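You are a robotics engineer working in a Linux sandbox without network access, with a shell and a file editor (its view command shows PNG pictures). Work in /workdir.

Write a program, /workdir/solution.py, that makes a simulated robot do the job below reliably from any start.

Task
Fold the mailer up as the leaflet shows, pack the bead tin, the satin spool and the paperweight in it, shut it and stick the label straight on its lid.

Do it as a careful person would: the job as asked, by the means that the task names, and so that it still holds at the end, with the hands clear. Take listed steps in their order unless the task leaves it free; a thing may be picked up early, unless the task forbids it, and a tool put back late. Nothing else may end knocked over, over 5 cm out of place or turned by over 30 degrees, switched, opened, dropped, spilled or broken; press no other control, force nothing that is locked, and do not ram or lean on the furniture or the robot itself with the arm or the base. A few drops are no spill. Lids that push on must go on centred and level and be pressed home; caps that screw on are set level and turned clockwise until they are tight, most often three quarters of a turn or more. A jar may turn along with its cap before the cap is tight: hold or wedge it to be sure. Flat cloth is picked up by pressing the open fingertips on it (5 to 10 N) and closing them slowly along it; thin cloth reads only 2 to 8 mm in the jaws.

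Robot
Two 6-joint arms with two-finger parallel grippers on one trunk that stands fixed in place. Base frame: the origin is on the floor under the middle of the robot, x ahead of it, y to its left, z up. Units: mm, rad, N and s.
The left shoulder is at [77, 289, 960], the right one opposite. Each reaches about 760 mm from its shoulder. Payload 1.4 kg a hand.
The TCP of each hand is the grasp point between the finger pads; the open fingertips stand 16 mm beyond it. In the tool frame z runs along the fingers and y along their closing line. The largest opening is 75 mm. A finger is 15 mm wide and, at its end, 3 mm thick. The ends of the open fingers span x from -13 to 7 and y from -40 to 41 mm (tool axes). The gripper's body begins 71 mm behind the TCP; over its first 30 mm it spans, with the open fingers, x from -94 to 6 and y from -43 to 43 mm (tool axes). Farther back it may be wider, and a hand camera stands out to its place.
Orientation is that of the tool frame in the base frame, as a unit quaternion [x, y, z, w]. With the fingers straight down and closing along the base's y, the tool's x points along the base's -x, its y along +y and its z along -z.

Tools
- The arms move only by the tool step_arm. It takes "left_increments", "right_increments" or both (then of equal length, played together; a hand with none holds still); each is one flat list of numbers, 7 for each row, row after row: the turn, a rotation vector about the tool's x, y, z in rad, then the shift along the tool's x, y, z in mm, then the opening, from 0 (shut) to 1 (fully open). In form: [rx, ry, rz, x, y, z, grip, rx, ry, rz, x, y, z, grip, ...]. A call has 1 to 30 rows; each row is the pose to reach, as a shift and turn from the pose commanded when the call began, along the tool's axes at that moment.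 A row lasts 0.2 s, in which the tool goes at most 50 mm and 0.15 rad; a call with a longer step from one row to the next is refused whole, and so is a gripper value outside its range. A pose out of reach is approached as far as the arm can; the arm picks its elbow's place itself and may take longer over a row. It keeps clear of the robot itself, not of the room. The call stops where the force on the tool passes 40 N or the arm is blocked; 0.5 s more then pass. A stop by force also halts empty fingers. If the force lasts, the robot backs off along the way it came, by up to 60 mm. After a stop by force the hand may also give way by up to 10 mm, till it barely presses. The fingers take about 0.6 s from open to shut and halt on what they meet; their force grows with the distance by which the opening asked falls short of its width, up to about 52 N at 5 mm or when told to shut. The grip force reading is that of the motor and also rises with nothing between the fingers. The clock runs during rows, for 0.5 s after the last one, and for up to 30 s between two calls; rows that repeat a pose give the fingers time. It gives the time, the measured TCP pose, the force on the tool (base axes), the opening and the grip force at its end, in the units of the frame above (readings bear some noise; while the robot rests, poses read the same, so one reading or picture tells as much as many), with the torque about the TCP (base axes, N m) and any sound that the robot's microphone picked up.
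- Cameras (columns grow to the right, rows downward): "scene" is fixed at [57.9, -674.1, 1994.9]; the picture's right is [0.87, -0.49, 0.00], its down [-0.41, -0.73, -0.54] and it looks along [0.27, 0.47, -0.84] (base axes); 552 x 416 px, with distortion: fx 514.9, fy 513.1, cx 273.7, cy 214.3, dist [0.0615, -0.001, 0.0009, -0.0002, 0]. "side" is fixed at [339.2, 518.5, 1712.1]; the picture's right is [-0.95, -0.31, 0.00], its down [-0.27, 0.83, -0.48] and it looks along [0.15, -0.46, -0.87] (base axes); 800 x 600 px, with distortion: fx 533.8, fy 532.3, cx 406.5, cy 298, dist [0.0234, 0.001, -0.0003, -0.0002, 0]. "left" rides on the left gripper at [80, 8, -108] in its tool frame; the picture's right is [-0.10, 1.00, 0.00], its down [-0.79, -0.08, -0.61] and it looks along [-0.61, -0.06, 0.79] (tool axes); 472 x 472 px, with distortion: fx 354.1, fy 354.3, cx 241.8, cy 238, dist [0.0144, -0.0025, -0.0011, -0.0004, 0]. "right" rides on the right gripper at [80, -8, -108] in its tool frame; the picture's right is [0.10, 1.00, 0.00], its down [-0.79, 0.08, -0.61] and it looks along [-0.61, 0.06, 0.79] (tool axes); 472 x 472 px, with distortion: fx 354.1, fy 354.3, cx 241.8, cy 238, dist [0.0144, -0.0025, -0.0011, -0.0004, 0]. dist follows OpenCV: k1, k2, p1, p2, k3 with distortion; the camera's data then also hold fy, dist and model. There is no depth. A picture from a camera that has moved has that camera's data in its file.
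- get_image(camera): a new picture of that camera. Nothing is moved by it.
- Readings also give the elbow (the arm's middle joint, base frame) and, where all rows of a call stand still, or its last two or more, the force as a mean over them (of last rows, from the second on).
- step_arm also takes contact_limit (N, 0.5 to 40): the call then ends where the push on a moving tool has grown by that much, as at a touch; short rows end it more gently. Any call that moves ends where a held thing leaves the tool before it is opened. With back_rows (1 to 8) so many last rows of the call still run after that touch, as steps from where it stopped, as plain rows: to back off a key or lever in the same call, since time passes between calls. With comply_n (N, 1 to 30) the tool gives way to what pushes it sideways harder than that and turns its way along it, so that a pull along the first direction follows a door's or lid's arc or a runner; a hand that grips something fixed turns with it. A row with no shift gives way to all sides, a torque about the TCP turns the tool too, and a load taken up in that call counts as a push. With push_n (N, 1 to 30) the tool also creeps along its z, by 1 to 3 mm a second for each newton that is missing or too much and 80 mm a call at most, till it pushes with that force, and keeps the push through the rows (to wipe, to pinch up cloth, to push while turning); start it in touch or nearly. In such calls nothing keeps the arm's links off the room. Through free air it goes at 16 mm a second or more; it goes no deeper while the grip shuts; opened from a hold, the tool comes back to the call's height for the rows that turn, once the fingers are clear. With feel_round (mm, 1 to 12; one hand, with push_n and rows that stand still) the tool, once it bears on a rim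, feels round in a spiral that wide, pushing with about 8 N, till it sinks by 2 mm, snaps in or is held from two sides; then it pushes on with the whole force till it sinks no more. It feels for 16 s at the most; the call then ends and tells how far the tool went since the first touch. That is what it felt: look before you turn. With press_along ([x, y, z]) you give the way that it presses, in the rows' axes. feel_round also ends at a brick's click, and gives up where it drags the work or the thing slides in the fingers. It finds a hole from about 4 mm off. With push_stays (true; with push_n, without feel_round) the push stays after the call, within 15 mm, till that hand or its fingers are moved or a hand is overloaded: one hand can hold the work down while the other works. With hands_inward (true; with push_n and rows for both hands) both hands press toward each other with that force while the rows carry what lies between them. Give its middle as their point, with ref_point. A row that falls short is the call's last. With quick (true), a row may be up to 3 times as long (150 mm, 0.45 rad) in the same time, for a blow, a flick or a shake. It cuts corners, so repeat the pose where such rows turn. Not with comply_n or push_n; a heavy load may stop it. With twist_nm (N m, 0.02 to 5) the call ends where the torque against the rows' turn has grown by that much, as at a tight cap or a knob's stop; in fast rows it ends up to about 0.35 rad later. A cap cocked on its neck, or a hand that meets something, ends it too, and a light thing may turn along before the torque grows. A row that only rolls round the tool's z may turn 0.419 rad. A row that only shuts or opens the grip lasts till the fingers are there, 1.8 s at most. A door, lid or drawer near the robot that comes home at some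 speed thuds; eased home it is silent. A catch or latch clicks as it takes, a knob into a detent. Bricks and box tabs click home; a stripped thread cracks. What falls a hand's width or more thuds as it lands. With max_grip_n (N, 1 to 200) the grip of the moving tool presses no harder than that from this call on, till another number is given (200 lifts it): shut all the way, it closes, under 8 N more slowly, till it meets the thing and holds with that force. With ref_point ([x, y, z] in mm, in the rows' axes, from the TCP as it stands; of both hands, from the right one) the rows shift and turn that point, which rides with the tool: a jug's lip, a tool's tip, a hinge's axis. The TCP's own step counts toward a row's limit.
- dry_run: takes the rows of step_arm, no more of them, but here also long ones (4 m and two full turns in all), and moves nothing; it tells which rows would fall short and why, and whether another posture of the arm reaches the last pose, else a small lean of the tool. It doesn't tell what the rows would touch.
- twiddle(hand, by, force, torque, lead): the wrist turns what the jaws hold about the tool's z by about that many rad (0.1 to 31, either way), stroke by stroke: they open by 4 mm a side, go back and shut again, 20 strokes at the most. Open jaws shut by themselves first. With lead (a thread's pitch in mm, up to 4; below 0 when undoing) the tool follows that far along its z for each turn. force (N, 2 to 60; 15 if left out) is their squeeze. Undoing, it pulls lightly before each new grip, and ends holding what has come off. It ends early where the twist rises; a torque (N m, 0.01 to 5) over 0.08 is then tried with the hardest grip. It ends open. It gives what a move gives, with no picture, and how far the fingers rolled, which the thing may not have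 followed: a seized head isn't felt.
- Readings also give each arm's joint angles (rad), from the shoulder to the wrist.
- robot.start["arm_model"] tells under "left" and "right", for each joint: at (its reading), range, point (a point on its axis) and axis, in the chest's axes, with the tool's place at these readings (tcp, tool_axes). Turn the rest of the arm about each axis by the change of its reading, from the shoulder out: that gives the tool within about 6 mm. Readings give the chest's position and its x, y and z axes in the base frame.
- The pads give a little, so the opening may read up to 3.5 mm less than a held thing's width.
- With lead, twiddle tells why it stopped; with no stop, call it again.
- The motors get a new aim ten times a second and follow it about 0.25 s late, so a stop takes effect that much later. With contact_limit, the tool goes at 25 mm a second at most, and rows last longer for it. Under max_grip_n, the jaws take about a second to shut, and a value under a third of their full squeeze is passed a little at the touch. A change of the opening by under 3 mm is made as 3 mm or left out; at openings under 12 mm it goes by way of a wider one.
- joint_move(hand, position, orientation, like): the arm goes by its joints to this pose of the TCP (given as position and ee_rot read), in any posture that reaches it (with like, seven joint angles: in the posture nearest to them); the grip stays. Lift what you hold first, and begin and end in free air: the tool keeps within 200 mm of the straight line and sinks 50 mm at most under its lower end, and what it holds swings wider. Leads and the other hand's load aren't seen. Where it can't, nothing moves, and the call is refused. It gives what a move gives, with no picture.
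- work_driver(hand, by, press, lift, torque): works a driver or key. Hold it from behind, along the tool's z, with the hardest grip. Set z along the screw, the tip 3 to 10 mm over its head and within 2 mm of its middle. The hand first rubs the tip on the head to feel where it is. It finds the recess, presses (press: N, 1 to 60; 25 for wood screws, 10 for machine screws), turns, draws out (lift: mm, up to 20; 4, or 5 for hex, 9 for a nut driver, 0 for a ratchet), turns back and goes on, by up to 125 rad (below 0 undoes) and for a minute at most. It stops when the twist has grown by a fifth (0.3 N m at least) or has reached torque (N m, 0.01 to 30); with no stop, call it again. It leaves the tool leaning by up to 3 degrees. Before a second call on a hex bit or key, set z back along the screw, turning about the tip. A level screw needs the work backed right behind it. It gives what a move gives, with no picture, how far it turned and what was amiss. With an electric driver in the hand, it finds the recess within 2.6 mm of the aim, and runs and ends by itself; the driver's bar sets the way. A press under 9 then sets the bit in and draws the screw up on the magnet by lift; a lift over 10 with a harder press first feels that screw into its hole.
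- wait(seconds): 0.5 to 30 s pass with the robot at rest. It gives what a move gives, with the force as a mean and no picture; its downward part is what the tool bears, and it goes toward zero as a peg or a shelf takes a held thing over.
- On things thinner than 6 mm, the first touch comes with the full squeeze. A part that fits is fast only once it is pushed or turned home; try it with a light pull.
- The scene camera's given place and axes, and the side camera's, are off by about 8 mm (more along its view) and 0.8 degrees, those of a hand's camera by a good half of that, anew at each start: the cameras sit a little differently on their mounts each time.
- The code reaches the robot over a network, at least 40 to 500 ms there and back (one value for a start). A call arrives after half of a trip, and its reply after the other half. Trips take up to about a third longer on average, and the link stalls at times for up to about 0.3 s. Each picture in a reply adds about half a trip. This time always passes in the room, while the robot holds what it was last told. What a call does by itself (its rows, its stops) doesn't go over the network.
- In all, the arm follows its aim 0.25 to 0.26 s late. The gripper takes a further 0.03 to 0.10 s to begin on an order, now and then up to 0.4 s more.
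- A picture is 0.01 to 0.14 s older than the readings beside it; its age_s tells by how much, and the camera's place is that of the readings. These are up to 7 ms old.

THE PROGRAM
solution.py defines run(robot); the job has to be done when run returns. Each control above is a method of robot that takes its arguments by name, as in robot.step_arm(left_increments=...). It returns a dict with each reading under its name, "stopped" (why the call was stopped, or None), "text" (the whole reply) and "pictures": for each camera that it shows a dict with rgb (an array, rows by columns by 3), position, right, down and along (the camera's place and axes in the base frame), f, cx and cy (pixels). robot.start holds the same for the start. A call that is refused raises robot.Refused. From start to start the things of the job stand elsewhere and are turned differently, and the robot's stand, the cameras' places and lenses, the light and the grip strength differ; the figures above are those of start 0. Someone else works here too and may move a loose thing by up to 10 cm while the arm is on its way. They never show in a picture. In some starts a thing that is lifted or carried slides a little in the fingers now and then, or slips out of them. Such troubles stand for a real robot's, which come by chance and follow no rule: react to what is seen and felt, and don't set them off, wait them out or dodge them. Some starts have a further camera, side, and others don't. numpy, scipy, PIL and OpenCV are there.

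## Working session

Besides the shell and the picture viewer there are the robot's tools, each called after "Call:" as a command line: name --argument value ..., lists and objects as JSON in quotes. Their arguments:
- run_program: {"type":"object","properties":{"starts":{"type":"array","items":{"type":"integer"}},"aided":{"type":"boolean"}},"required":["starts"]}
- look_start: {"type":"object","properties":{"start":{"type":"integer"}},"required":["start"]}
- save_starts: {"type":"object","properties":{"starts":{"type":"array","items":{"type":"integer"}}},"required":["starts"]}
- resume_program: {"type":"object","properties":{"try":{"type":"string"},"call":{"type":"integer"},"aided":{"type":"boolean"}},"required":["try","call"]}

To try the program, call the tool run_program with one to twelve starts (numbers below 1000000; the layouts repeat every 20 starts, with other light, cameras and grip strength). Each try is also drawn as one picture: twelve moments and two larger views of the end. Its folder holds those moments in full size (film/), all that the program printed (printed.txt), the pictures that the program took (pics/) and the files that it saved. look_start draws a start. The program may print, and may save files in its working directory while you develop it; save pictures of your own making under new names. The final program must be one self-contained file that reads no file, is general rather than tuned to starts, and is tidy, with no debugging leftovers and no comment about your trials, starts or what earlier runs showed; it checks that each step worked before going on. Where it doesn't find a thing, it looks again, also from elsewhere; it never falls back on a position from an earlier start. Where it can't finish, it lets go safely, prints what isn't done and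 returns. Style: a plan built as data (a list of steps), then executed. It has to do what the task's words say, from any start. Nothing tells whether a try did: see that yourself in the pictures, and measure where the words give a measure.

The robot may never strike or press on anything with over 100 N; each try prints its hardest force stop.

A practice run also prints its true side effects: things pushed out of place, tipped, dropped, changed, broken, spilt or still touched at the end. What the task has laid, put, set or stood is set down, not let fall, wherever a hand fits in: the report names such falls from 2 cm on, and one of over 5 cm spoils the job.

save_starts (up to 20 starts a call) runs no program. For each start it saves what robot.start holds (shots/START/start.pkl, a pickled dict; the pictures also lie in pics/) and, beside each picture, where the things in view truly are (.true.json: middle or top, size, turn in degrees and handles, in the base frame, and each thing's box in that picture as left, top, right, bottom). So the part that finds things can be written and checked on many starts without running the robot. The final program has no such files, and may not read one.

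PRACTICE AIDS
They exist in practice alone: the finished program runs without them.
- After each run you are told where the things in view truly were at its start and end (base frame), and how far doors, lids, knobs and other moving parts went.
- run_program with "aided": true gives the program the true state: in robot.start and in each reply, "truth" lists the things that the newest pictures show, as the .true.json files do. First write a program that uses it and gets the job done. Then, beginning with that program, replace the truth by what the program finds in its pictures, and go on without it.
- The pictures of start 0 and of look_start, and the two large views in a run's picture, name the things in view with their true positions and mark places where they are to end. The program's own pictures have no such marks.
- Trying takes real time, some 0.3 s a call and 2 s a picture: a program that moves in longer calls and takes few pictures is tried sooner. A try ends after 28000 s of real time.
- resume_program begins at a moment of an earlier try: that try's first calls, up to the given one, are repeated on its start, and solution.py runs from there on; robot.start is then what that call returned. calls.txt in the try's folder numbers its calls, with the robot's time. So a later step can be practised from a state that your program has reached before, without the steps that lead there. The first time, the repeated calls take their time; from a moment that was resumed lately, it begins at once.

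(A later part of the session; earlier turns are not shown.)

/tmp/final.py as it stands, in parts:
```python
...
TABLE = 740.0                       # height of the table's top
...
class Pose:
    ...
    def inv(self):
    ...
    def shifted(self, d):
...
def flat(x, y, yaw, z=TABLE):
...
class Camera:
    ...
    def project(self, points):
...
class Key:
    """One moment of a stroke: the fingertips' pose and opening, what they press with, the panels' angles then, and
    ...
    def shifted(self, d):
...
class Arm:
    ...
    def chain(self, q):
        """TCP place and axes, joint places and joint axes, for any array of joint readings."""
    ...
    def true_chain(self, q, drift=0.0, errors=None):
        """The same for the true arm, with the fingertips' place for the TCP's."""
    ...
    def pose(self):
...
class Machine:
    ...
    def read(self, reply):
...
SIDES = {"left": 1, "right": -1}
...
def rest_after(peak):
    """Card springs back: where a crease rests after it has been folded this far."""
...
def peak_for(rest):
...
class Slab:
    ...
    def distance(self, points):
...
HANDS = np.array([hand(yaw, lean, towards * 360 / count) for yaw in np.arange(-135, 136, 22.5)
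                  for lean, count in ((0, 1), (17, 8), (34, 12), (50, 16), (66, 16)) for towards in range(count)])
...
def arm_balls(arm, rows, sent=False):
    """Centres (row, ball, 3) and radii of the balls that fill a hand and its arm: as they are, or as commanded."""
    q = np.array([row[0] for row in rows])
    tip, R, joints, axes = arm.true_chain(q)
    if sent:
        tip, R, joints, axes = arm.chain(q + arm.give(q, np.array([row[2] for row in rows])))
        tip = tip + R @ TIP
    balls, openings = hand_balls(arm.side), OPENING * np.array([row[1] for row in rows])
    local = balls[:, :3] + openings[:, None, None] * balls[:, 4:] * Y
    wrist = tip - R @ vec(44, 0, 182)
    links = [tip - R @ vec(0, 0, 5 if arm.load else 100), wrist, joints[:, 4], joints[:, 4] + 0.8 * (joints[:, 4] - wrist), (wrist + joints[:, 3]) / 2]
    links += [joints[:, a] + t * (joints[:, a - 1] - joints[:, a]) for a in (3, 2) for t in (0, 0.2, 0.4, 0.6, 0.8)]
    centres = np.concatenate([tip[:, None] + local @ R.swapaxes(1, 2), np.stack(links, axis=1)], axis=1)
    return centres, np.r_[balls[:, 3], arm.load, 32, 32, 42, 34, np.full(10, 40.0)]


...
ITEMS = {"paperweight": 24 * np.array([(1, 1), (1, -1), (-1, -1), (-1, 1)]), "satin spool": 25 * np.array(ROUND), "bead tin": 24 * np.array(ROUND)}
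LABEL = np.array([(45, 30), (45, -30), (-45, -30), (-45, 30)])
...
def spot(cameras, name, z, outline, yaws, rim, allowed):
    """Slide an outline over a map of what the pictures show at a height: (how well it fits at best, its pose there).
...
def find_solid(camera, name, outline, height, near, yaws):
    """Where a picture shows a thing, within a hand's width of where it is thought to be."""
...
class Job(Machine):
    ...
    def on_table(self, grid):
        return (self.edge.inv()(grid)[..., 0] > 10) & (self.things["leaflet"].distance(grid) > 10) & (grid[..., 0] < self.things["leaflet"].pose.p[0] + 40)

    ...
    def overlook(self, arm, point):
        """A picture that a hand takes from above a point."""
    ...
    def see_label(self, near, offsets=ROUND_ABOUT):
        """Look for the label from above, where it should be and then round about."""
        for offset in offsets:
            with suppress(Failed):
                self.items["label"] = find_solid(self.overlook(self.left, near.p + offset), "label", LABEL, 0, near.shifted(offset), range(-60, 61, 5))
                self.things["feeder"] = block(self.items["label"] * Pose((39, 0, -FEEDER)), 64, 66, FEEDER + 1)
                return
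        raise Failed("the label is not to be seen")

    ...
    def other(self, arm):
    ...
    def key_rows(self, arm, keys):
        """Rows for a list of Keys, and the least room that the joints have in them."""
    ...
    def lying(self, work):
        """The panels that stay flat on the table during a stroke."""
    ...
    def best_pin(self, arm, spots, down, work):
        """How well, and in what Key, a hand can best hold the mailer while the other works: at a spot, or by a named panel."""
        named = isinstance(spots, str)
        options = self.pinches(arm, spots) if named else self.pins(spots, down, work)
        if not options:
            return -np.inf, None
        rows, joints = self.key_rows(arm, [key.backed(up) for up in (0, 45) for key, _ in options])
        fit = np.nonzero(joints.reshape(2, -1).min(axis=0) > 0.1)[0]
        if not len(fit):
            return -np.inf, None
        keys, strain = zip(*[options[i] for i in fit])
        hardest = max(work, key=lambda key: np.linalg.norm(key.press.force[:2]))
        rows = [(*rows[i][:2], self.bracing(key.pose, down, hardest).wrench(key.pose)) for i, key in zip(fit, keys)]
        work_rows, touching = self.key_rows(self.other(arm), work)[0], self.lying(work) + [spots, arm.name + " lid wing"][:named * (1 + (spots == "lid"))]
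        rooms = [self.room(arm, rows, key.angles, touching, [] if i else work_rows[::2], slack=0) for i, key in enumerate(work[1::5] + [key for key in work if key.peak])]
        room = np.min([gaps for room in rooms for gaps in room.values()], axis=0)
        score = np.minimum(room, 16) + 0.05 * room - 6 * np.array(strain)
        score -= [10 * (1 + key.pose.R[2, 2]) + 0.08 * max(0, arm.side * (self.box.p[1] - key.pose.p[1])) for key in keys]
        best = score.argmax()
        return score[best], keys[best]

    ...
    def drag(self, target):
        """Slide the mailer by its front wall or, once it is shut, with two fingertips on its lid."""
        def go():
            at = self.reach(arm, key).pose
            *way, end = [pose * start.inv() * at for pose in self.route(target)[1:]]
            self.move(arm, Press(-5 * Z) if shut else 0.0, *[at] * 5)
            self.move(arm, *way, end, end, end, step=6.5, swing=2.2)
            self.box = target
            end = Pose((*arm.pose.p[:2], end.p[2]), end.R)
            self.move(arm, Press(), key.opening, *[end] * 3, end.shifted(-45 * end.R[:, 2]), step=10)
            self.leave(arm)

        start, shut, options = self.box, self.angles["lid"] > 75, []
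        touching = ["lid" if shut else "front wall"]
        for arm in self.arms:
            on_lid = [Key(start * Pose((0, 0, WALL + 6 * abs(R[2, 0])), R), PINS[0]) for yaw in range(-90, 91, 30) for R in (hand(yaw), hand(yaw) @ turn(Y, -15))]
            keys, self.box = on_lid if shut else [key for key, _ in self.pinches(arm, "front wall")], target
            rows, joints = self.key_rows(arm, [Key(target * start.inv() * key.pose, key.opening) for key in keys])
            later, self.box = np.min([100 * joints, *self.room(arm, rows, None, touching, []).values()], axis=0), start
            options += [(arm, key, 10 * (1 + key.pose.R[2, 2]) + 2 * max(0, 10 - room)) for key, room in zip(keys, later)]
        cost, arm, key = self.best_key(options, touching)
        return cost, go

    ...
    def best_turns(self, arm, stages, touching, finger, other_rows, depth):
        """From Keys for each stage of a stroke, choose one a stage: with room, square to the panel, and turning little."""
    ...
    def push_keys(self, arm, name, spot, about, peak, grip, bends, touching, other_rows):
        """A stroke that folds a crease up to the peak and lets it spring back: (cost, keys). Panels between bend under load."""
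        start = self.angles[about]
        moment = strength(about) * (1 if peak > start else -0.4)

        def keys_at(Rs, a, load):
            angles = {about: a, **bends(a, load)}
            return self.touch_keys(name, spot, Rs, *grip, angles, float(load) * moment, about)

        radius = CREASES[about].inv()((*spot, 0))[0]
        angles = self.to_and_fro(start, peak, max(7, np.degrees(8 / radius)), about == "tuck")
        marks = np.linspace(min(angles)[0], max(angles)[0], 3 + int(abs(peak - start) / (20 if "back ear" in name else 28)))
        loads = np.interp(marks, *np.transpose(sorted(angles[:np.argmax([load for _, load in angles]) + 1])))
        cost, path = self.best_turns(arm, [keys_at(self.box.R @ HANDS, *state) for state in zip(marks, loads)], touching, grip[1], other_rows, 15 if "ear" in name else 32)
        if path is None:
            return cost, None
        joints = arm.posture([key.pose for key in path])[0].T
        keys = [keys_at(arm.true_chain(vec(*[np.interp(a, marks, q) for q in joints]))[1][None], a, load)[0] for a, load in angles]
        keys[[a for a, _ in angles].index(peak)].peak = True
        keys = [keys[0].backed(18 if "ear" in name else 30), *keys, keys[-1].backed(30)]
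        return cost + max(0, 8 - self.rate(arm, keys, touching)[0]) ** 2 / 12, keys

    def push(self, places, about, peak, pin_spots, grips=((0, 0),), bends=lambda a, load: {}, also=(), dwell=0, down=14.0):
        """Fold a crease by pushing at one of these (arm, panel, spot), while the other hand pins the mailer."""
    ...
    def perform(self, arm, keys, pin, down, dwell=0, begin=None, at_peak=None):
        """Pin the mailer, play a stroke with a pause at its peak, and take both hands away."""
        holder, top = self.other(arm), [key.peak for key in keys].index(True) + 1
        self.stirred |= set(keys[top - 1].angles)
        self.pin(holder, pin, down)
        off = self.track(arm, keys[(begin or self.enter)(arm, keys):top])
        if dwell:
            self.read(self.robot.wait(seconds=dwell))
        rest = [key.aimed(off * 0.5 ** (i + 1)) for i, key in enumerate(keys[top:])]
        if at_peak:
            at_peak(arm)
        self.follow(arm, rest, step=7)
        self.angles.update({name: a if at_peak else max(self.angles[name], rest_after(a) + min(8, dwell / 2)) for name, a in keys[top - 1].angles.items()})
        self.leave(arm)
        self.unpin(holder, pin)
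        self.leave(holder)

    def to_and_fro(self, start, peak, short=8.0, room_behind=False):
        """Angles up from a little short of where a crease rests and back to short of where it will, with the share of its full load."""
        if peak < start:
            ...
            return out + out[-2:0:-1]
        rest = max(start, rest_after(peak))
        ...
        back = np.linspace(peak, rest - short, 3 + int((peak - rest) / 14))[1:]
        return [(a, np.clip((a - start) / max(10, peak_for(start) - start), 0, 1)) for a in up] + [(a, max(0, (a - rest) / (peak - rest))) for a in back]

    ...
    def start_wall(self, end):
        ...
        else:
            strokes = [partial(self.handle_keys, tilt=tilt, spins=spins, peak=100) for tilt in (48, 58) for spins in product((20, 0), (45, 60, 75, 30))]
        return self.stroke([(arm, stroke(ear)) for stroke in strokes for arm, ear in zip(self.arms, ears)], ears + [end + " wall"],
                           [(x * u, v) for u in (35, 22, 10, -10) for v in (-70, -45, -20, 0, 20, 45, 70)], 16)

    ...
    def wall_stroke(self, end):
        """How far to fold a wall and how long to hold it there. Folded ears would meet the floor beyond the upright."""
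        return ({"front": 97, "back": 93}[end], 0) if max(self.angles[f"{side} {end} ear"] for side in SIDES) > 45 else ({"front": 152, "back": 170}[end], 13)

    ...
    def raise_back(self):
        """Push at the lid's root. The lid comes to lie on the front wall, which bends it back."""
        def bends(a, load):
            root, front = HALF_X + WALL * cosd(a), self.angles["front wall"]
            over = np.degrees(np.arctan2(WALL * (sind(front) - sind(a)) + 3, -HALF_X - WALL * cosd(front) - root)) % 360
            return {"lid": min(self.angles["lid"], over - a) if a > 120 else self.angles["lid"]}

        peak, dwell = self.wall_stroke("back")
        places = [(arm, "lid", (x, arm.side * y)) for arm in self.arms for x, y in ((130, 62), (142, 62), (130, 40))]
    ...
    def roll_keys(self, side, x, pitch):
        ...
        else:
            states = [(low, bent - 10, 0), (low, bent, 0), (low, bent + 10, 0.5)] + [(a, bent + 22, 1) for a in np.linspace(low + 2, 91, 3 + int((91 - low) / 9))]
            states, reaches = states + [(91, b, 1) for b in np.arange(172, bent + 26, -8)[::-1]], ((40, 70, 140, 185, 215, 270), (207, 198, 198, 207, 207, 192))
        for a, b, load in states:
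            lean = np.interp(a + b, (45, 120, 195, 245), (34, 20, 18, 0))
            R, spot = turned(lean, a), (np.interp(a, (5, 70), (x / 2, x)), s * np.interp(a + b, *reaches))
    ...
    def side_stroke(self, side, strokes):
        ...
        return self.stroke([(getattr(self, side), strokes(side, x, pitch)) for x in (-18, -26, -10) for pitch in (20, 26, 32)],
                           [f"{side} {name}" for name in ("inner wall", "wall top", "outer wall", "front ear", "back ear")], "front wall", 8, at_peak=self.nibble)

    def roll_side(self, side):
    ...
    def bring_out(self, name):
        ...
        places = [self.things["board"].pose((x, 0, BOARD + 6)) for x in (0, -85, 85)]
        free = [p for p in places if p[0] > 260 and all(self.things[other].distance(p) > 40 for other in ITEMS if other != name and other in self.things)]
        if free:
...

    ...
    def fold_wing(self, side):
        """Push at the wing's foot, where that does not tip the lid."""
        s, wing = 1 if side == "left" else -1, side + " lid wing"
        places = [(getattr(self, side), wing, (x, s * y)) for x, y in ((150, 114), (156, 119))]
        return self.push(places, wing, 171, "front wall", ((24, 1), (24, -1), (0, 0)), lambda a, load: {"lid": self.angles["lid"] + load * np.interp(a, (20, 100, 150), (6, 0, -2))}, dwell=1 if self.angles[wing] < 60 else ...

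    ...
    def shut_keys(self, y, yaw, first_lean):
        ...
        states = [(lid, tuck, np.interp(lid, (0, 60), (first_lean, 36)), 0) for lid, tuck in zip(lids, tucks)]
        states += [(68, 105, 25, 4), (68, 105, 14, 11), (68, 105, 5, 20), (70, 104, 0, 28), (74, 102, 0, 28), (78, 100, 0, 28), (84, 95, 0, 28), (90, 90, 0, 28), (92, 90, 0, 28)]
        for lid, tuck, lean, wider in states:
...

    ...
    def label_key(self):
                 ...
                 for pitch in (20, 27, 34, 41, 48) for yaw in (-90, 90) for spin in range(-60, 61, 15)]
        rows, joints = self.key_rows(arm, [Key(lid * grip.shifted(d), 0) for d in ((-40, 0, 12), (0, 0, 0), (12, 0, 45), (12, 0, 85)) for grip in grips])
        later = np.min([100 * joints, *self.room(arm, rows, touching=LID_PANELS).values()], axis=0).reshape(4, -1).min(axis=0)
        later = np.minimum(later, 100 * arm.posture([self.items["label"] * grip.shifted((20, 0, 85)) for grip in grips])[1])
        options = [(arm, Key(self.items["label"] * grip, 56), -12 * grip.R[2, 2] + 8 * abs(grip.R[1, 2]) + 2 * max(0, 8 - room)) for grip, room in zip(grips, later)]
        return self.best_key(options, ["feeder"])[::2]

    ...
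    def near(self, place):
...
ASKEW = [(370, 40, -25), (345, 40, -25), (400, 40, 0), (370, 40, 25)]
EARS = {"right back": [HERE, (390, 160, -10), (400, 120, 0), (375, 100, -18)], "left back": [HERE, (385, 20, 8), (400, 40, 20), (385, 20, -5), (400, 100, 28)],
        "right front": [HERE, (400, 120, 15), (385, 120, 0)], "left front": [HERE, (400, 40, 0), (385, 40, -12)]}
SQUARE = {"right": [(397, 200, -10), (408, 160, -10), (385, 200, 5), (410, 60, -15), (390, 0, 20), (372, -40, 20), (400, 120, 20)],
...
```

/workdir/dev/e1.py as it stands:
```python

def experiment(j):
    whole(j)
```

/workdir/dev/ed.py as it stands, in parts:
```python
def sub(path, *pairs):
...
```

```bash
cd /workdir && export OMP_NUM_THREADS=1 OPENBLAS_NUM_THREADS=1 && cat > /tmp/tidy.py <<'E'
import glob
exec(open('/workdir/dev/ed.py').read())
def S(a,b):
    fs=[f for f in glob.glob('/workdir/src/*.py') if a in open(f).read()]
    assert len(fs)==1,(a,fs)
    sub(fs[0],a,b)
S('tip, R, joints, axes = arm.true_chain(q)','tip, R, joints, _ = arm.true_chain(q)')
S('tip, R, joints, axes = arm.chain(q + arm.give','tip, R, joints, _ = arm.chain(q + arm.give')
S('''wrist, joints[:, 4], joints[:, 4] + 0.8 * (joints[:, 4] - wrist), (wrist + joints[:, 3]) / 2]''','''wrist, joints[:, 4], joints[:, 4] + 0.8 * (joints[:, 4] - wrist),
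             (wrist + joints[:, 3]) / 2]''')
S('''        return (self.edge.inv()(grid)[..., 0] > 10) & (self.things["leaflet"].distance(grid) > 10) & (grid[..., 0] < self.things["leaflet"].pose.p[0] + 40)''',
'''        leaflet = self.things["leaflet"]
        return (self.edge.inv()(grid)[..., 0] > 10) & (leaflet.distance(grid) > 10) & (grid[..., 0] < leaflet.pose.p[0] + 40)''')
S('''                self.items["label"] = find_solid(self.overlook(self.left, near.p + offset), "label", LABEL, 0, near.shifted(offset), range(-60, 61, 5))''',
'''                camera = self.overlook(self.left, near.p + offset)
                self.items["label"] = find_solid(camera, "label", LABEL, 0, near.shifted(offset), range(-60, 61, 5))''')
S('''        work_rows, touching = self.key_rows(self.other(arm), work)[0], self.lying(work) + [spots, arm.name + " lid wing"][:named * (1 + (spots == "lid"))]
''','''        work_rows = self.key_rows(self.other(arm), work)[0]
        touching = self.lying(work) + [spots, arm.name + " lid wing"][:named * (1 + (spots == "lid"))]
''')
S('''[] if i else work_rows[::2], slack=0) for i, key in enumerate(''','''[] if i else work_rows[::2], slack=0)
                 for i, key in enumerate(''')
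S('''PINS[0]) for yaw in range(-90, 91, 30) for R in''','''PINS[0])
                      for yaw in range(-90, 91, 30) for R in''')
S('''        cost, path = self.best_turns(arm, [keys_at(self.box.R @ HANDS, *state) for state in zip(marks, loads)], touching,''',
'''        stages = [keys_at(self.box.R @ HANDS, *state) for state in zip(marks, loads)]
        cost, path = self.best_turns(arm, stages, touching,''')
S('''        self.angles.update({name: a if at_peak else max(self.angles[name], rest_after(a) + min(8, dwell / 2)) for name, a in keys[top - 1].angles.items()})''',
'''        for name, a in keys[top - 1].angles.items():
            self.angles[name] = a if at_peak else max(self.angles[name], rest_after(a) + min(8, dwell / 2))''')
S('''        return [(a, np.clip((a - start) / max(10, peak_for(start) - start), 0, 1)) for a in up] + [(a, max(0, (a - rest) / (peak - rest))) for a in back]''',
'''        loading = [(a, np.clip((a - start) / max(10, peak_for(start) - start), 0, 1)) for a in up]
        return loading + [(a, max(0, (a - rest) / (peak - rest))) for a in back]''')
S('''spins=spins, peak=100) for tilt in (48, 58)''','''spins=spins, peak=100)
                       for tilt in (48, 58)''')
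S('''        return ({"front": 97, "back": 93}[end], 0) if max(self.angles[f"{side} {end} ear"] for side in SIDES) > 45 else ({"front": 152, "back": 170}[end], 13)''',
'''        if max(self.angles[f"{side} {end} ear"] for side in SIDES) > 45:
            return {"front": 97, "back": 93}[end], 0
        return {"front": 152, "back": 170}[end], 13''')
S('''(low, bent + 10, 0.5)] + [(a, bent + 22, 1) for a in np.linspace(low + 2, 91, 3 + int((91 - low) / 9))]
            states, reaches = states + [(91, b, 1) for b in np.arange(172, bent + 26, -8)[::-1]], ((40, 70, 140, 185, 215, 270), (207, 198, 198, 207, 207, 192))''',
'''(low, bent + 10, 0.5)]
            states += [(a, bent + 22, 1) for a in np.linspace(low + 2, 91, 3 + int((91 - low) / 9))]
            states += [(91, b, 1) for b in np.arange(172, bent + 26, -8)[::-1]]
            reaches = (40, 70, 140, 185, 215, 270), (207, 198, 198, 207, 207, 192)''')
S('''"front ear", "back ear")], "front wall", 8, at_peak=self.nibble)''','''"front ear", "back ear")],
                           "front wall", 8, at_peak=self.nibble)''')
S('''        free = [p for p in places if p[0] > 260 and all(self.things[other].distance(p) > 40 for other in ITEMS if other != name and other in self.things)]''',
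'''        others = [self.things[other] for other in ITEMS if other != name and other in self.things]
        free = [p for p in places if p[0] > 260 and all(other.distance(p) > 40 for other in others)]''')
S('''        s, wing = 1 if side == "left" else -1, side + " lid wing"
        places = [(getattr(self, side), wing, (x, s * y)) for x, y in ((150, 114), (156, 119))]
        return self.push(places, wing, 171, "front wall", ((24, 1), (24, -1), (0, 0)), lambda a, load: {"lid": self.angles["lid"] + load * np.interp(a, (20, 100, 150), (6, 0, -2))}, dwell=1 if self.angles[wing] < 60 else 8, down=6)''',
'''        def bends(a, load):
            return {"lid": self.angles["lid"] + load * np.interp(a, (20, 100, 150), (6, 0, -2))}

        wing = side + " lid wing"
        places = [(getattr(self, side), wing, (x, SIDES[side] * y)) for x, y in ((150, 114), (156, 119))]
        return self.push(places, wing, 171, "front wall", ((24, 1), (24, -1), (0, 0)), bends, dwell=1 if self.angles[wing] < 60 else 8, down=6)''')
S('''(70, 104, 0, 28), (74, 102, 0, 28), (78, 100, 0, 28), (84, 95, 0, 28), (90, 90, 0, 28), (92, 90, 0, 28)]''',
''']
        states += [(lid, tuck, 0, 28) for lid, tuck in ((70, 104), (74, 102), (78, 100), (84, 95), (90, 90), (92, 90))]''')
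S('(68, 105, 5, 20), ]','(68, 105, 5, 20)]')
S('''        rows, joints = self.key_rows(arm, [Key(lid * grip.shifted(d), 0) for d in ((-40, 0, 12), (0, 0, 0), (12, 0, 45), (12, 0, 85)) for grip in grips])''',
'''        way = (-40, 0, 12), (0, 0, 0), (12, 0, 45), (12, 0, 85)
        rows, joints = self.key_rows(arm, [Key(lid * grip.shifted(d), 0) for d in way for grip in grips])''')
S('''2 * max(0, 8 - room)) for grip, room in zip(grips, later)]''','''2 * max(0, 8 - room))
                   for grip, room in zip(grips, later)]''')
S('''(375, 100, -18)], "left back":''','''(375, 100, -18)],
        "left back":''')
E
python3 /tmp/tidy.py; grep -n "^SIDES" src/*.py; sed -n '/def see_label/,/^$/p' src/45_look.py | cut -c1-170; sed -n '1,14p' src/78_label.py | cut -c1-170
cat > dev/final_subs.py <<'E'
[('score, self.box = spot(cameras, "mailer", TABLE, np.array(half + [(x, -y) for x, y in half[::-1]]), range(-60, 61, 2), 20,\n                                   lambda', '_, self.box = spot(cameras, "mailer", TABLE, np.array(half + [(x, -y) for x, y in half[::-1]]), range(-60, 61, 2), 20,\n                               lambda'),
 ('score, feeder = spot(', '_, feeder = spot(')]
E
python3 dev/final.py /tmp/final.py; grep -n "least_squares(lambda v: np.r_\[((camera" -B3 -A3 /tmp/final.py | cut -c1-200; head -40 dev/mock.py | cut -c1-170
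```

```text
src/32_model.py:32:SIDES = {"left": 1, "right": -1}
    def see_label(self, near, offsets=ROUND_ABOUT):
        """Look for the label from above, where it should be and then round about."""
        for offset in offsets:
            with suppress(Failed):
                camera = self.overlook(self.left, near.p + offset)
                self.items["label"] = find_solid(camera, "label", LABEL, 0, near.shifted(offset), range(-60, 61, 5))
                self.things["feeder"] = block(self.items["label"] * Pose((39, 0, -FEEDER)), 64, 66, FEEDER + 1)
                return
        raise Failed("the label is not to be seen")


    # ------------------------------------------------------------ labelling

    def label_key(self):
        """How well, and in what Key, the left hand can take the label by its free end and lay it on the lid."""
        arm, lid = self.left, self.box * Pose((0, 0, WALL + CARD))
        grips = [Pose((-15 - 13 * cosd(pitch), 0, 13 * sind(pitch)), turn(Y, pitch - 90) @ hand(yaw) @ turn(Y, spin))
                 for pitch in (20, 27, 34, 41, 48) for yaw in (-90, 90) for spin in range(-60, 61, 15)]
        way = (-40, 0, 12), (0, 0, 0), (12, 0, 45), (12, 0, 85)
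        rows, joints = self.key_rows(arm, [Key(lid * grip.shifted(d), 0) for d in way for grip in grips])
        later = np.min([100 * joints, *self.room(arm, rows, touching=LID_PANELS).values()], axis=0).reshape(4, -1).min(axis=0)
        later = np.minimum(later, 100 * arm.posture([self.items["label"] * grip.shifted((20, 0, 85)) for grip in grips])[1])
        options = [(arm, Key(self.items["label"] * grip, 56), -12 * grip.R[2, 2] + 8 * abs(grip.R[1, 2]) + 2 * max(0, 8 - room))
                   for grip, room in zip(grips, later)]
undefined set()
unused ['_', 'run']
unused in bends {'load'}
2310 lines; longest 159 1 over 150
794-        points, along = np.swapaxes([(a + (b - a) * t, unit(b - a)) for a, b in sides
795-                                     for t in np.linspace(0, 1, 3 + int(np.linalg.norm(b - a) / 4))[1:-1]], 0, 1)
796-        heights, pixels, normals = camera.steps(image, pose(points), along @ pose.R.T, (points + Z * height / 2) @ pose.R.T, reach)
797:        fit = least_squares(lambda v: np.r_[((camera.project((pose * flat(*v[:3], 0))(points)) - pixels) * normals).sum(axis=1)[heights > 0.2] - v[3], v / 10],
798-                            np.zeros(4), loss="cauchy", f_scale=reach / 5)
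799-        pose = pose * flat(*fit.x[:3], 0)
800-    return np.sum(np.abs(fit.fun[:-4]) < 2.5) / len(points), pose
# dry check of solution.py against a kinematic stand-in: python3 dev/mock.py [start]
import sys,pickle,os,shutil
MD=os.environ.get('MD','/tmp/mock'); os.makedirs(MD,exist_ok=True); os.chdir(MD)
for f in os.listdir('.'): os.remove(f)
exec(compile(open('/workdir/solution.py').read(),'solution.py','exec'))
class Mock:
    class Refused(Exception): pass
    def __init__(s,n):
        s.start=pickle.load(open(f'/workdir/shots/{n%20}/start.pkl','rb')); s.t=0
        s.arms=[Arm(s.start,k) for k in ('left','right')]
        if RESUME:
            j=Job.__new__(Job); load_state(j,pickle.loads(zlib.decompress(base64.b64decode(RESUME)))); s.arms=j.arms
        s.start.update(s.reply(),pictures=s.start['pictures'])
    def reply(s):
        r=dict(t=s.t,stopped=None,text='',pictures={})
        for a in s.arms:
            q=np.zeros(7); q[a.joints]=a.q; p,R,_,_=a.chain(a.q)
            r.update({a.name+'_position':p,a.name+'_ee_rot':Rotation.from_matrix(R).as_quat(),a.name+'_joint angles':q,a.name+'_opening':max(2.6,a.grip*75),a.name+'_conta
        return r
    def step_arm(s,**k):
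        for a in s.arms:
            rows=k.get(a.name+'_increments')
            if rows is None: continue
            base=a.sent; rows=np.reshape(rows,(-1,7))
            for r in rows:
                T=base*Pose(r[3:6],exp_rot(r[:3]))
                def f(q):
                    p,R,_,_=a.chain(q); return np.r_[(p-T.p)/200,log_rot(R@T.R.T)]
                q0=a.qc if hasattr(a,'qc') else a.q
                a.qc=least_squares(f,q0).x; a.drift=np.clip(a.drift+(a.qc-q0)/.004,-1,1)
            a.q=a.qc-a.drift*STICTION; a.sent=T; a.grip=rows[-1,6]
        s.t+=.2*max(len(v)/7 for n,v in k.items() if n.endswith("increments"))+.5
        return s.reply()
    def wait(s,seconds): s.t+=seconds; return s.reply()
    def get_image(s,camera): return dict(text='',pictures={camera:s.start['pictures'][camera]})
MOCK=True
Arm.pose=property(lambda a:a.goal)
import json,glob
N=int(sys.argv[1]) if len(sys.argv)>1 else 14
T={}
```

```bash
cd /workdir && export OMP_NUM_THREADS=1 OPENBLAS_NUM_THREADS=1 && python3 - <<'E'
exec(open('/tmp/tidy.py').read().split("S('tip, R")[0])
S('''        fit = least_squares(lambda v: np.r_[((camera.project((pose * flat(*v[:3], 0))(points)) - pixels) * normals).sum(axis=1)[heights > 0.2] - v[3], v / 10],
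                            np.zeros(4), loss="cauchy", f_scale=reach / 5)
''','''
        def misses(v):
            across = ((camera.project((pose * flat(*v[:3], 0))(points)) - pixels) * normals).sum(axis=1)
            return np.r_[across[heights > 0.2] - v[3], v / 10]

        fit = least_squares(misses, np.zeros(4), loss="cauchy", f_scale=reach / 5)
''')
E
cat build.sh; python3 dev/final.py /tmp/final.py; python3 - <<'E'
import dis,builtins,types
src=open('/tmp/final.py').read(); ns={}; code=compile(src,'f','exec'); exec(code,ns)
def walk(c):
    for i in dis.get_instructions(c):
        if i.opname=='LOAD_GLOBAL' and i.argval not in ns and not hasattr(builtins,i.argval): print('MISSING',c.co_name,i.argval)
    for k in c.co_consts:
        if isinstance(k,types.CodeType): walk(k)
walk(code); print('checked')
E
./build.sh dev/e1.py; MD=/tmp/mock1 python3 dev/mock.py 1 > /tmp/m1.txt 2>&1 & sleep 3; cat /tmp/final.py dev/help.py dev/e1.py > solution.py; MD=/tmp/mock2 python3 dev/mock.py 9 > /tmp/m2.txt 2>&1; wait; tail -n 4 /tmp/m1.txt; tail -n 4 /tmp/m2.txt; F=1 ./sum.sh ../../tmp/mock1 2>/dev/null | cut -c1-900
```

```text
#!/bin/bash
# build.sh exp.py [run checkpoint] : library + dev helpers + experiment
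cd /workdir; cat src/[0-8]*.py dev/help.py "$1" > solution.py
if [ -n "$2" ]; then python3 - "$2" "$3" >> solution.py <<'P'
import sys,pickle,base64,zlib,glob
f=glob.glob(f'runs/{sys.argv[1]}*/ck_{sys.argv[2]}.pkl');assert len(f)==1,f
b=open(f[0],'rb').read();print('\nRESUME =',repr(base64.b64encode(zlib.compress(b))))
print('resume',f[0].split('/')[1],'call',pickle.loads(b)['n'],file=sys.stderr)
P
fi
python3 -m py_compile solution.py
undefined set()
unused ['run', '_']
unused in bends {'load'}
2314 lines; longest 150 0 over 150
checked
END 31 tries 1533.3999999999992
mock 1 t 1533 cpu 193 ok
END 31 tries 1555.6999999999978
mock 9 t 1556 cpu 152 ok
== runs/../../tmp/mock1
start back wall@3 c13 c19 c10 SL > bw=38; start front wall@37 c57 c12 cinf c5 SL > fw=52; lift front wall@74 c2 SL > fw=90 Lfe=-12 Rfe=-12; lift back wall@104 c1 > bw=64; raise back wall@120 c1 > bw=90 Lbe=-24 Rbe=-24; start right back ear@137 c5 > Rbe=45; right back ear@152 c10 > Rbe=86; start left back ear@168 c6 > Lbe=45; left back ear@186 c5 > Lbe=86; right front ear@204 c8 > Rfe=86; left front ear@222 c4 > Lfe=86; crease right side@242 c18 c3 SL > Rwt=43; roll right side@271 c14 c10 c13 cinf c14 cinf DR > Rwt=86 Row=91 Riw=86; seat right tabs@318 c1 > ; crease left side@327 c46 c2 DR > Lwt=43; roll left side@353 c3 > Lwt=86 Low=91 Liw=86; seat left tabs@383 c1 > ; pack first thing@392 c14 DR > ; pack second thing beside it@419 c18 > ; pack third thing on top@436 c12 travel right 3 tuck 13 > ; fold tuck flap@453 c22 DR > tuck=78; fold left wing@485 c3 > Llidwg=93; fold right wing@506
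== runs/../../tmp/mock14
start back wall@3 c6 SL > bw=38; start front wall@39 c5 SL > fw=52; lift front wall@76 c2 > fw=90 Lfe=-12 Rfe=-12; lift back wall@92 c1 > bw=64; raise back wall@108 c2 > bw=90 Lbe=-24 Rbe=-24; start right back ear@125 c4 > Rbe=45; right back ear@140 c8 > Rbe=86; start left back ear@156 c6 > Lbe=45; left back ear@174 c5 > Lbe=86; right front ear@192 c8 > Rfe=86; left front ear@210 c3 > Lfe=86; crease right side@230 c14 > Riw=39; roll right side@244 c8 DR > Riw=86 Row=91 Rwt=86; seat right tabs@292 c1 > ; crease left side@301 c15 c10 DR > Liw=39; roll left side@325 c6 > Liw=86 Low=91 Lwt=86; seat left tabs@356 c1 > ; pack paperweight@365 c14 DR > ; pack satin spool@390 c18 > ; pack bead tin@405 c11 > ; fold tuck flap@420 c11 DR > tuck=86; fold left wing@452 c4 > Llidwg=93; fold right wing@473 c3 > Rlidwg=93; swing lid down@494 c2 DR > tuck=90 lid=90; press lid home@524 c0 > ; lay label on 
```

```bash
cd /workdir && python3 dev/final.py && cp solution.py /tmp/final_2057.py && cp -r src /tmp/src_2057 && tail -n 16 solution.py && grep -nE "open\(|pickle|import os|truth" solution.py
```

```text
undefined set()
unused ['_', 'run']
unused in bends {'load'}
2314 lines; longest 150 0 over 150
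        SWING,
        Step("press the lid home", lambda job, tries: job.angles["lid"] >= 82 and "lid" in job.done, Job.press_lid, [HERE, *LABELLING], 14, [SWING]),
        Step("lay the label on the lid", lambda job, tries: job.labelled(), Job.lay_label, LABELLING, 24),
        Step("press the label on", noted("label pressed"), Job.press_label)]


def run(robot):
    job = Job(robot)
    for i, step in enumerate(PLAN):
        try:
            job.work([step])
        except (Unfinished, Failed, robot.Refused) as trouble:
            job.let_go()
            print(f"Stopped: {trouble}. Not done: {'; '.join(step.name for step in PLAN[i:])}.")
            return
    print("The mailer is folded, packed, shut and labelled.")
```

Call:
run_program --starts '[200,201,202,203,204,205,206,207,208,209,210,211]'

```text
start 200: the program ran to its end; ended at 2789 s after 1004 calls; force stops 0; side effects: none; picture: runs/107_start200/film.png
truly, at the start (base frame, mm): mailer middle [403.0, 73.0, 741.0], turned -71.0 degrees; bead tin middle [478.0, -280.0, 758.0], turned -98.0 degrees; mailer inside top [407.0, 75.0, 743.0], turned -71.0 degrees; satin spool middle [392.0, -260.0, 758.0], turned -98.0 degrees; paperweight middle [565.0, -287.0, 758.0], turned -92.0 degrees; label middle [434.0, 377.0, 815.0], turned -93.0 degrees; mailer front wall middle [322.0, 46.0, 741.0], turned to 0.0 degrees (shut 90.0, open 0.0); mailer left front ear middle [289.0, 150.0, 741.0], turned to -0.0 degrees (shut 90.0, open 0.0); mailer left outer wall middle [365.0, 187.0, 741.0], turned to -0.0 degrees (shut 90.0, open 0.0); mailer left wall top middle [354.0, 220.0, 741.0], turned to 0.0 degrees (shut 90.0, open 0.0); mailer right front ear middle [358.0, -56.0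, 741.0], turned to -0.0 degrees (shut 90.0, open 0.0); mailer back wall middle [484.0, 101.0, 741.0], turned to -0.0 degrees (shut 90.0, open 0.0); mailer left inner wall middle [343.0, 253.0, 741.0], turned to 0.0 degrees (shut 90.0, open 0.0); mailer left back ear middle [448.0, 203.0, 741.0], turned to 0.0 degrees (shut 90.0, open 0.0); mailer right outer wall middle [441.0, -40.0, 741.0], turned to -0.0 degrees (shut 90.0, open 0.0); mailer right wall top middle [452.0, -73.0, 741.0], turned to 0.0 degrees (shut 90.0, open 0.0)
truly, at the end (base frame, mm): label middle [375.0, 99.0, 804.0], turned -114.0 degrees; mailer right wall top middle [337.0, 23.0, 805.0], turned to 88.4 degrees (shut 90.0, open 0.0); mailer left wall top middle [407.0, 179.0, 805.0], turned to 89.7 degrees (shut 90.0, open 0.0); mailer left front ear middle [379.0, 191.0, 772.0], turned to 89.5 degrees (shut 90.0, open 0.0); mailer right outer wall middle [336.0, 20.0, 773.0], turned to 89.6 degrees (shut 90.0, open 0.0); mailer right lid wing middle [343.0, 32.0, 779.0], turned to 95.7 degrees (shut 90.0, open 0.0); mailer front wall middle [322.0, 123.0, 773.0], turned to 89.3 degrees (shut 90.0, open 0.0); mailer left lid wing middle [404.0, 168.0, 779.0], turned to 95.7 degrees (shut 90.0, open 0.0); mailer right inner wall middle [339.0, 26.0, 774.0], turned to 91.0 degrees (shut 90.0, open 0.0); mailer tuck flap middle [325.0, 122.0, 772.0], turned to 88.2 degrees (shut 90.0, open 0.0); mailer left outer wall middle [408.0, 182.0, 773.0], turned to 89.6 degrees (shut 90.0, open 0.0); mailer lid middle [372.0, 101.0, 802.0], turned to 91.4 degrees (shut 90.0, open 0.0); mailer left inner wall middle [405.0, 175.0, 774.0], turned to 89.6 degrees (shut 90.0, open 0.0); label feeder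 middle [472.0, 375.0, 777.0], turned -93.0 degrees; mailer back wall middle [421.0, 79.0, 773.0], turned to 91.1 degrees (shut 90.0, open 0.0); order picking board middle [479.0, -275.0, 744.0], turned -98.0 degrees
truly, parts that move: mailer front wall turns from 90 (shut) to 0 (open) degrees: 0 at the start, -0.1 to 149.2 on the way, 89.3 at the end; mailer left front ear turns from 90 (shut) to 0 (open) degrees: -0 at the start, -31 to 154.8 on the way, 89.5 at the end; mailer left outer wall turns from 90 (shut) to 0 (open) degrees: -0 at the start, -3 to 90.4 on the way, 89.6 at the end; mailer left wall top turns from 90 (shut) to 0 (open) degrees: 0 at the start, -0.6 to 99.4 on the way, 89.7 at the end; mailer right front ear turns from 90 (shut) to 0 (open) degrees: -0 at the start, -30.5 to 157.5 on the way, 89.5 at the end; mailer back wall turns from 90 (shut) to 0 (open) degrees: -0 at the start, -0 to 151.8 on the way, 91.1 at the end; mailer left inner wall turns from 90 (shut) to 0 (open) degrees: 0 at the start, -0.1 to 107.5 on the way, 89.6 at the end; mailer left back ear turns from 90 (shut) to 0 (open) degrees: 0 at the start, -28.9 to 148.5 on the way, 89.5 at the end
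pack the second thing beside it: the fingers have not got the satin spool squarely
The mailer is folded, packed, shut and labelled.

start 201: the program did not end by itself; ended at 297 s after 136 calls; force stops 0; side effects: none; picture: runs/107_start201/film.png
truly, at the start (base frame, mm): mailer middle [327.0, 89.0, 741.0], turned -99.0 degrees; bead tin middle [379.0, -203.0, 758.0], turned -76.0 degrees; mailer inside top [331.0, 89.0, 743.0], turned -99.0 degrees; satin spool middle [291.0, -215.0, 758.0], turned -76.0 degrees; paperweight middle [463.0, -178.0, 758.0], turned -70.0 degrees; label middle [277.0, 418.0, 815.0], turned -96.0 degrees; mailer left outer wall middle [345.0, 208.0, 741.0], turned to -0.0 degrees (shut 90.0, open 0.0); mailer left back ear middle [426.0, 184.0, 741.0], turned to 0.0 degrees (shut 90.0, open 0.0); mailer left wall top middle [350.0, 243.0, 741.0], turned to 0.0 degrees (shut 90.0, open 0.0); mailer left inner wall middle [355.0, 276.0, 741.0], turned to 0.0 degrees (shut 90.0, open 0.0); mailer left front ear middle [260.0, 210.0, 741.0], turned to -0.0 degrees (shut 90.0, open 0.0); mailer back wall middle [411.0, 77.0, 741.0], turned to -0.0 degrees (shut 90.0, open 0.0); mailer front wall middle [242.0, 102.0, 741.0], turned to 0.0 degrees (shut 90.0, open 0.0); mailer right inner wall middle [298.0, -98.0, 741.0], turned to 0.0 degrees (shut 90.0, open 0.0); mailer left lid wing middle [509.0, 163.0, 741.0], turned to 0.0 degrees (shut 90.0, open 0.0); order picking board middle [378.0, -198.0, 744.0], turned -76.0 degrees
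truly, at the end (base frame, mm): mailer middle [356.0, 118.0, 750.0], turned -114.0 degrees; bead tin middle [379.0, -203.0, 758.0], turned -76.0 degrees; mailer inside top [360.0, 116.0, 751.0], turned -114.0 degrees; satin spool middle [291.0, -215.0, 758.0], turned -76.0 degrees; paperweight middle [463.0, -178.0, 758.0], turned -70.0 degrees; label middle [277.0, 418.0, 815.0], turned -96.0 degrees; mailer left front ear middle [325.0, 251.0, 763.0], turned to 0.0 degrees (shut 90.0, open 0.0); label feeder middle [314.0, 414.0, 777.0], turned -96.0 degrees; mailer front wall middle [279.0, 152.0, 763.0], turned to 0.2 degrees (shut 90.0, open 0.0); mailer right inner wall middle [279.0, -55.0, 750.0], turned to -0.0 degrees (shut 90.0, open 0.0); mailer right wall top middle [293.0, -24.0, 750.0], turned to 0.1 degrees (shut 90.0, open 0.0); mailer left outer wall middle [405.0, 227.0, 750.0], turned to 0.1 degrees (shut 90.0, open 0.0); mailer left wall top middle [419.0, 259.0, 750.0], turned to 0.1 degrees (shut 90.0, open 0.0); mailer right outer wall middle [307.0, 8.0, 750.0], turned to 0.0 degrees (shut 90.0, open 0.0); mailer left inner wall middle [433.0, 290.0, 750.0], turned to 0.0 degrees (shut 90.0, open 0.0); mailer right front ear middle [236.0, 52.0, 763.0], turned to 0.0 degrees (shut 90.0, open 0.0)
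truly, parts that move: mailer left outer wall turns from 90 (shut) to 0 (open) degrees: -0 at the start, -0 to 0.2 on the way, 0.1 at the end; mailer left back ear turns from 90 (shut) to 0 (open) degrees: 0 at the start, 0 to 0.1 on the way, 0.1 at the end; mailer left wall top turns from 90 (shut) to 0 (open) degrees: 0 at the start, 0 to 0.1 on the way, 0.1 at the end; mailer left inner wall turns from 90 (shut) to 0 (open) degrees: 0 at the start, 0 to 0 on the way, 0 at the end; mailer left front ear turns from 90 (shut) to 0 (open) degrees: -0 at the start, -0 to -0 on the way, 0 at the end; mailer back wall turns from 90 (shut) to 0 (open) degrees: -0 at the start, -0 to 31.5 on the way, 9.4 at the end; mailer front wall turns from 90 (shut) to 0 (open) degrees: 0 at the start, 0 to 0.2 on the way, 0.2 at the end; mailer right inner wall turns from 90 (shut) to 0 (open) degrees: 0 at the start, 0 to 0 on the way, -0 at the end

start 202: the program ran to its end; ended at 2658 s after 962 calls; force stops 0; side effects: none; picture: runs/107_start202/film.png
truly, at the start (base frame, mm): mailer middle [299.0, 158.0, 741.0], turned -79.0 degrees; bead tin middle [390.0, -183.0, 758.0], turned 67.0 degrees; mailer inside top [303.0, 159.0, 743.0], turned -79.0 degrees; satin spool middle [468.0, -225.0, 758.0], turned 67.0 degrees; paperweight middle [307.0, -154.0, 758.0], turned 73.0 degrees; label middle [341.0, 496.0, 815.0], turned -86.0 degrees; mailer back wall middle [383.0, 174.0, 741.0], turned to -0.0 degrees (shut 90.0, open 0.0); mailer right inner wall middle [334.0, -28.0, 741.0], turned to 0.0 degrees (shut 90.0, open 0.0); mailer right wall top middle [327.0, 6.0, 741.0], turned to 0.0 degrees (shut 90.0, open 0.0); mailer left back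 ear middle [361.0, 280.0, 741.0], turned to 0.0 degrees (shut 90.0, open 0.0); mailer right front ear middle [236.0, 36.0, 741.0], turned to -0.0 degrees (shut 90.0, open 0.0); mailer left outer wall middle [277.0, 276.0, 741.0], turned to -0.0 degrees (shut 90.0, open 0.0); mailer right outer wall middle [321.0, 40.0, 741.0], turned to -0.0 degrees (shut 90.0, open 0.0); mailer left wall top middle [270.0, 310.0, 741.0], turned to 0.0 degrees (shut 90.0, open 0.0); mailer lid middle [465.0, 189.0, 741.0], turned to -0.0 degrees (shut 90.0, open 0.0); mailer left lid wing middle [447.0, 288.0, 741.0], turned to 0.0 degrees (shut 90.0, open 0.0)
truly, at the end (base frame, mm): mailer middle [372.0, 104.0, 741.0], turned -114.0 degrees; label middle [373.0, 104.0, 804.0], turned -115.0 degrees; mailer right wall top middle [337.0, 26.0, 805.0], turned to 89.3 degrees (shut 90.0, open 0.0); mailer left wall top middle [408.0, 182.0, 805.0], turned to 90.3 degrees (shut 90.0, open 0.0); mailer left front ear middle [380.0, 194.0, 772.0], turned to 89.5 degrees (shut 90.0, open 0.0); mailer front wall middle [323.0, 126.0, 773.0], turned to 89.2 degrees (shut 90.0, open 0.0); mailer right outer wall middle [336.0, 23.0, 773.0], turned to 89.6 degrees (shut 90.0, open 0.0); mailer tuck flap middle [326.0, 125.0, 772.0], turned to 88.4 degrees (shut 90.0, open 0.0); mailer right lid wing middle [343.0, 36.0, 779.0], turned to 95.7 degrees (shut 90.0, open 0.0); mailer right inner wall middle [339.0, 30.0, 774.0], turned to 90.0 degrees (shut 90.0, open 0.0); mailer left lid wing middle [404.0, 172.0, 779.0], turned to 95.7 degrees (shut 90.0, open 0.0); mailer lid middle [373.0, 104.0, 802.0], turned to 91.2 degrees (shut 90.0, open 0.0); mailer left outer wall middle [409.0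, 185.0, 773.0], turned to 89.6 degrees (shut 90.0, open 0.0); mailer left inner wall middle [406.0, 178.0, 774.0], turned to 89.0 degrees (shut 90.0, open 0.0); label feeder middle [379.0, 498.0, 777.0], turned -86.0 degrees; order picking board middle [388.0, -188.0, 744.0], turned 67.0 degrees
truly, parts that move: mailer back wall turns from 90 (shut) to 0 (open) degrees: -0 at the start, -0 to 149.2 on the way, 91.2 at the end; mailer right inner wall turns from 90 (shut) to 0 (open) degrees: 0 at the start, -0.4 to 111 on the way, 90 at the end; mailer right wall top turns from 90 (shut) to 0 (open) degrees: 0 at the start, -0.3 to 99.4 on the way, 89.3 at the end; mailer left back ear turns from 90 (shut) to 0 (open) degrees: 0 at the start, -31.8 to 150 on the way, 89.5 at the end; mailer right front ear turns from 90 (shut) to 0 (open) degrees: -0 at the start, -27.8 to 157.5 on the way, 89.5 at the end; mailer left outer wall turns from 90 (shut) to 0 (open) degrees: -0 at the start, -2.2 to 90.4 on the way, 89.6 at the end; mailer right outer wall turns from 90 (shut) to 0 (open) degrees: -0 at the start, -5.3 to 90.4 on the way, 89.6 at the end; mailer left wall top turns from 90 (shut) to 0 (open) degrees: 0 at the start, -0.5 to 99.5 on the way, 90.3 at the end
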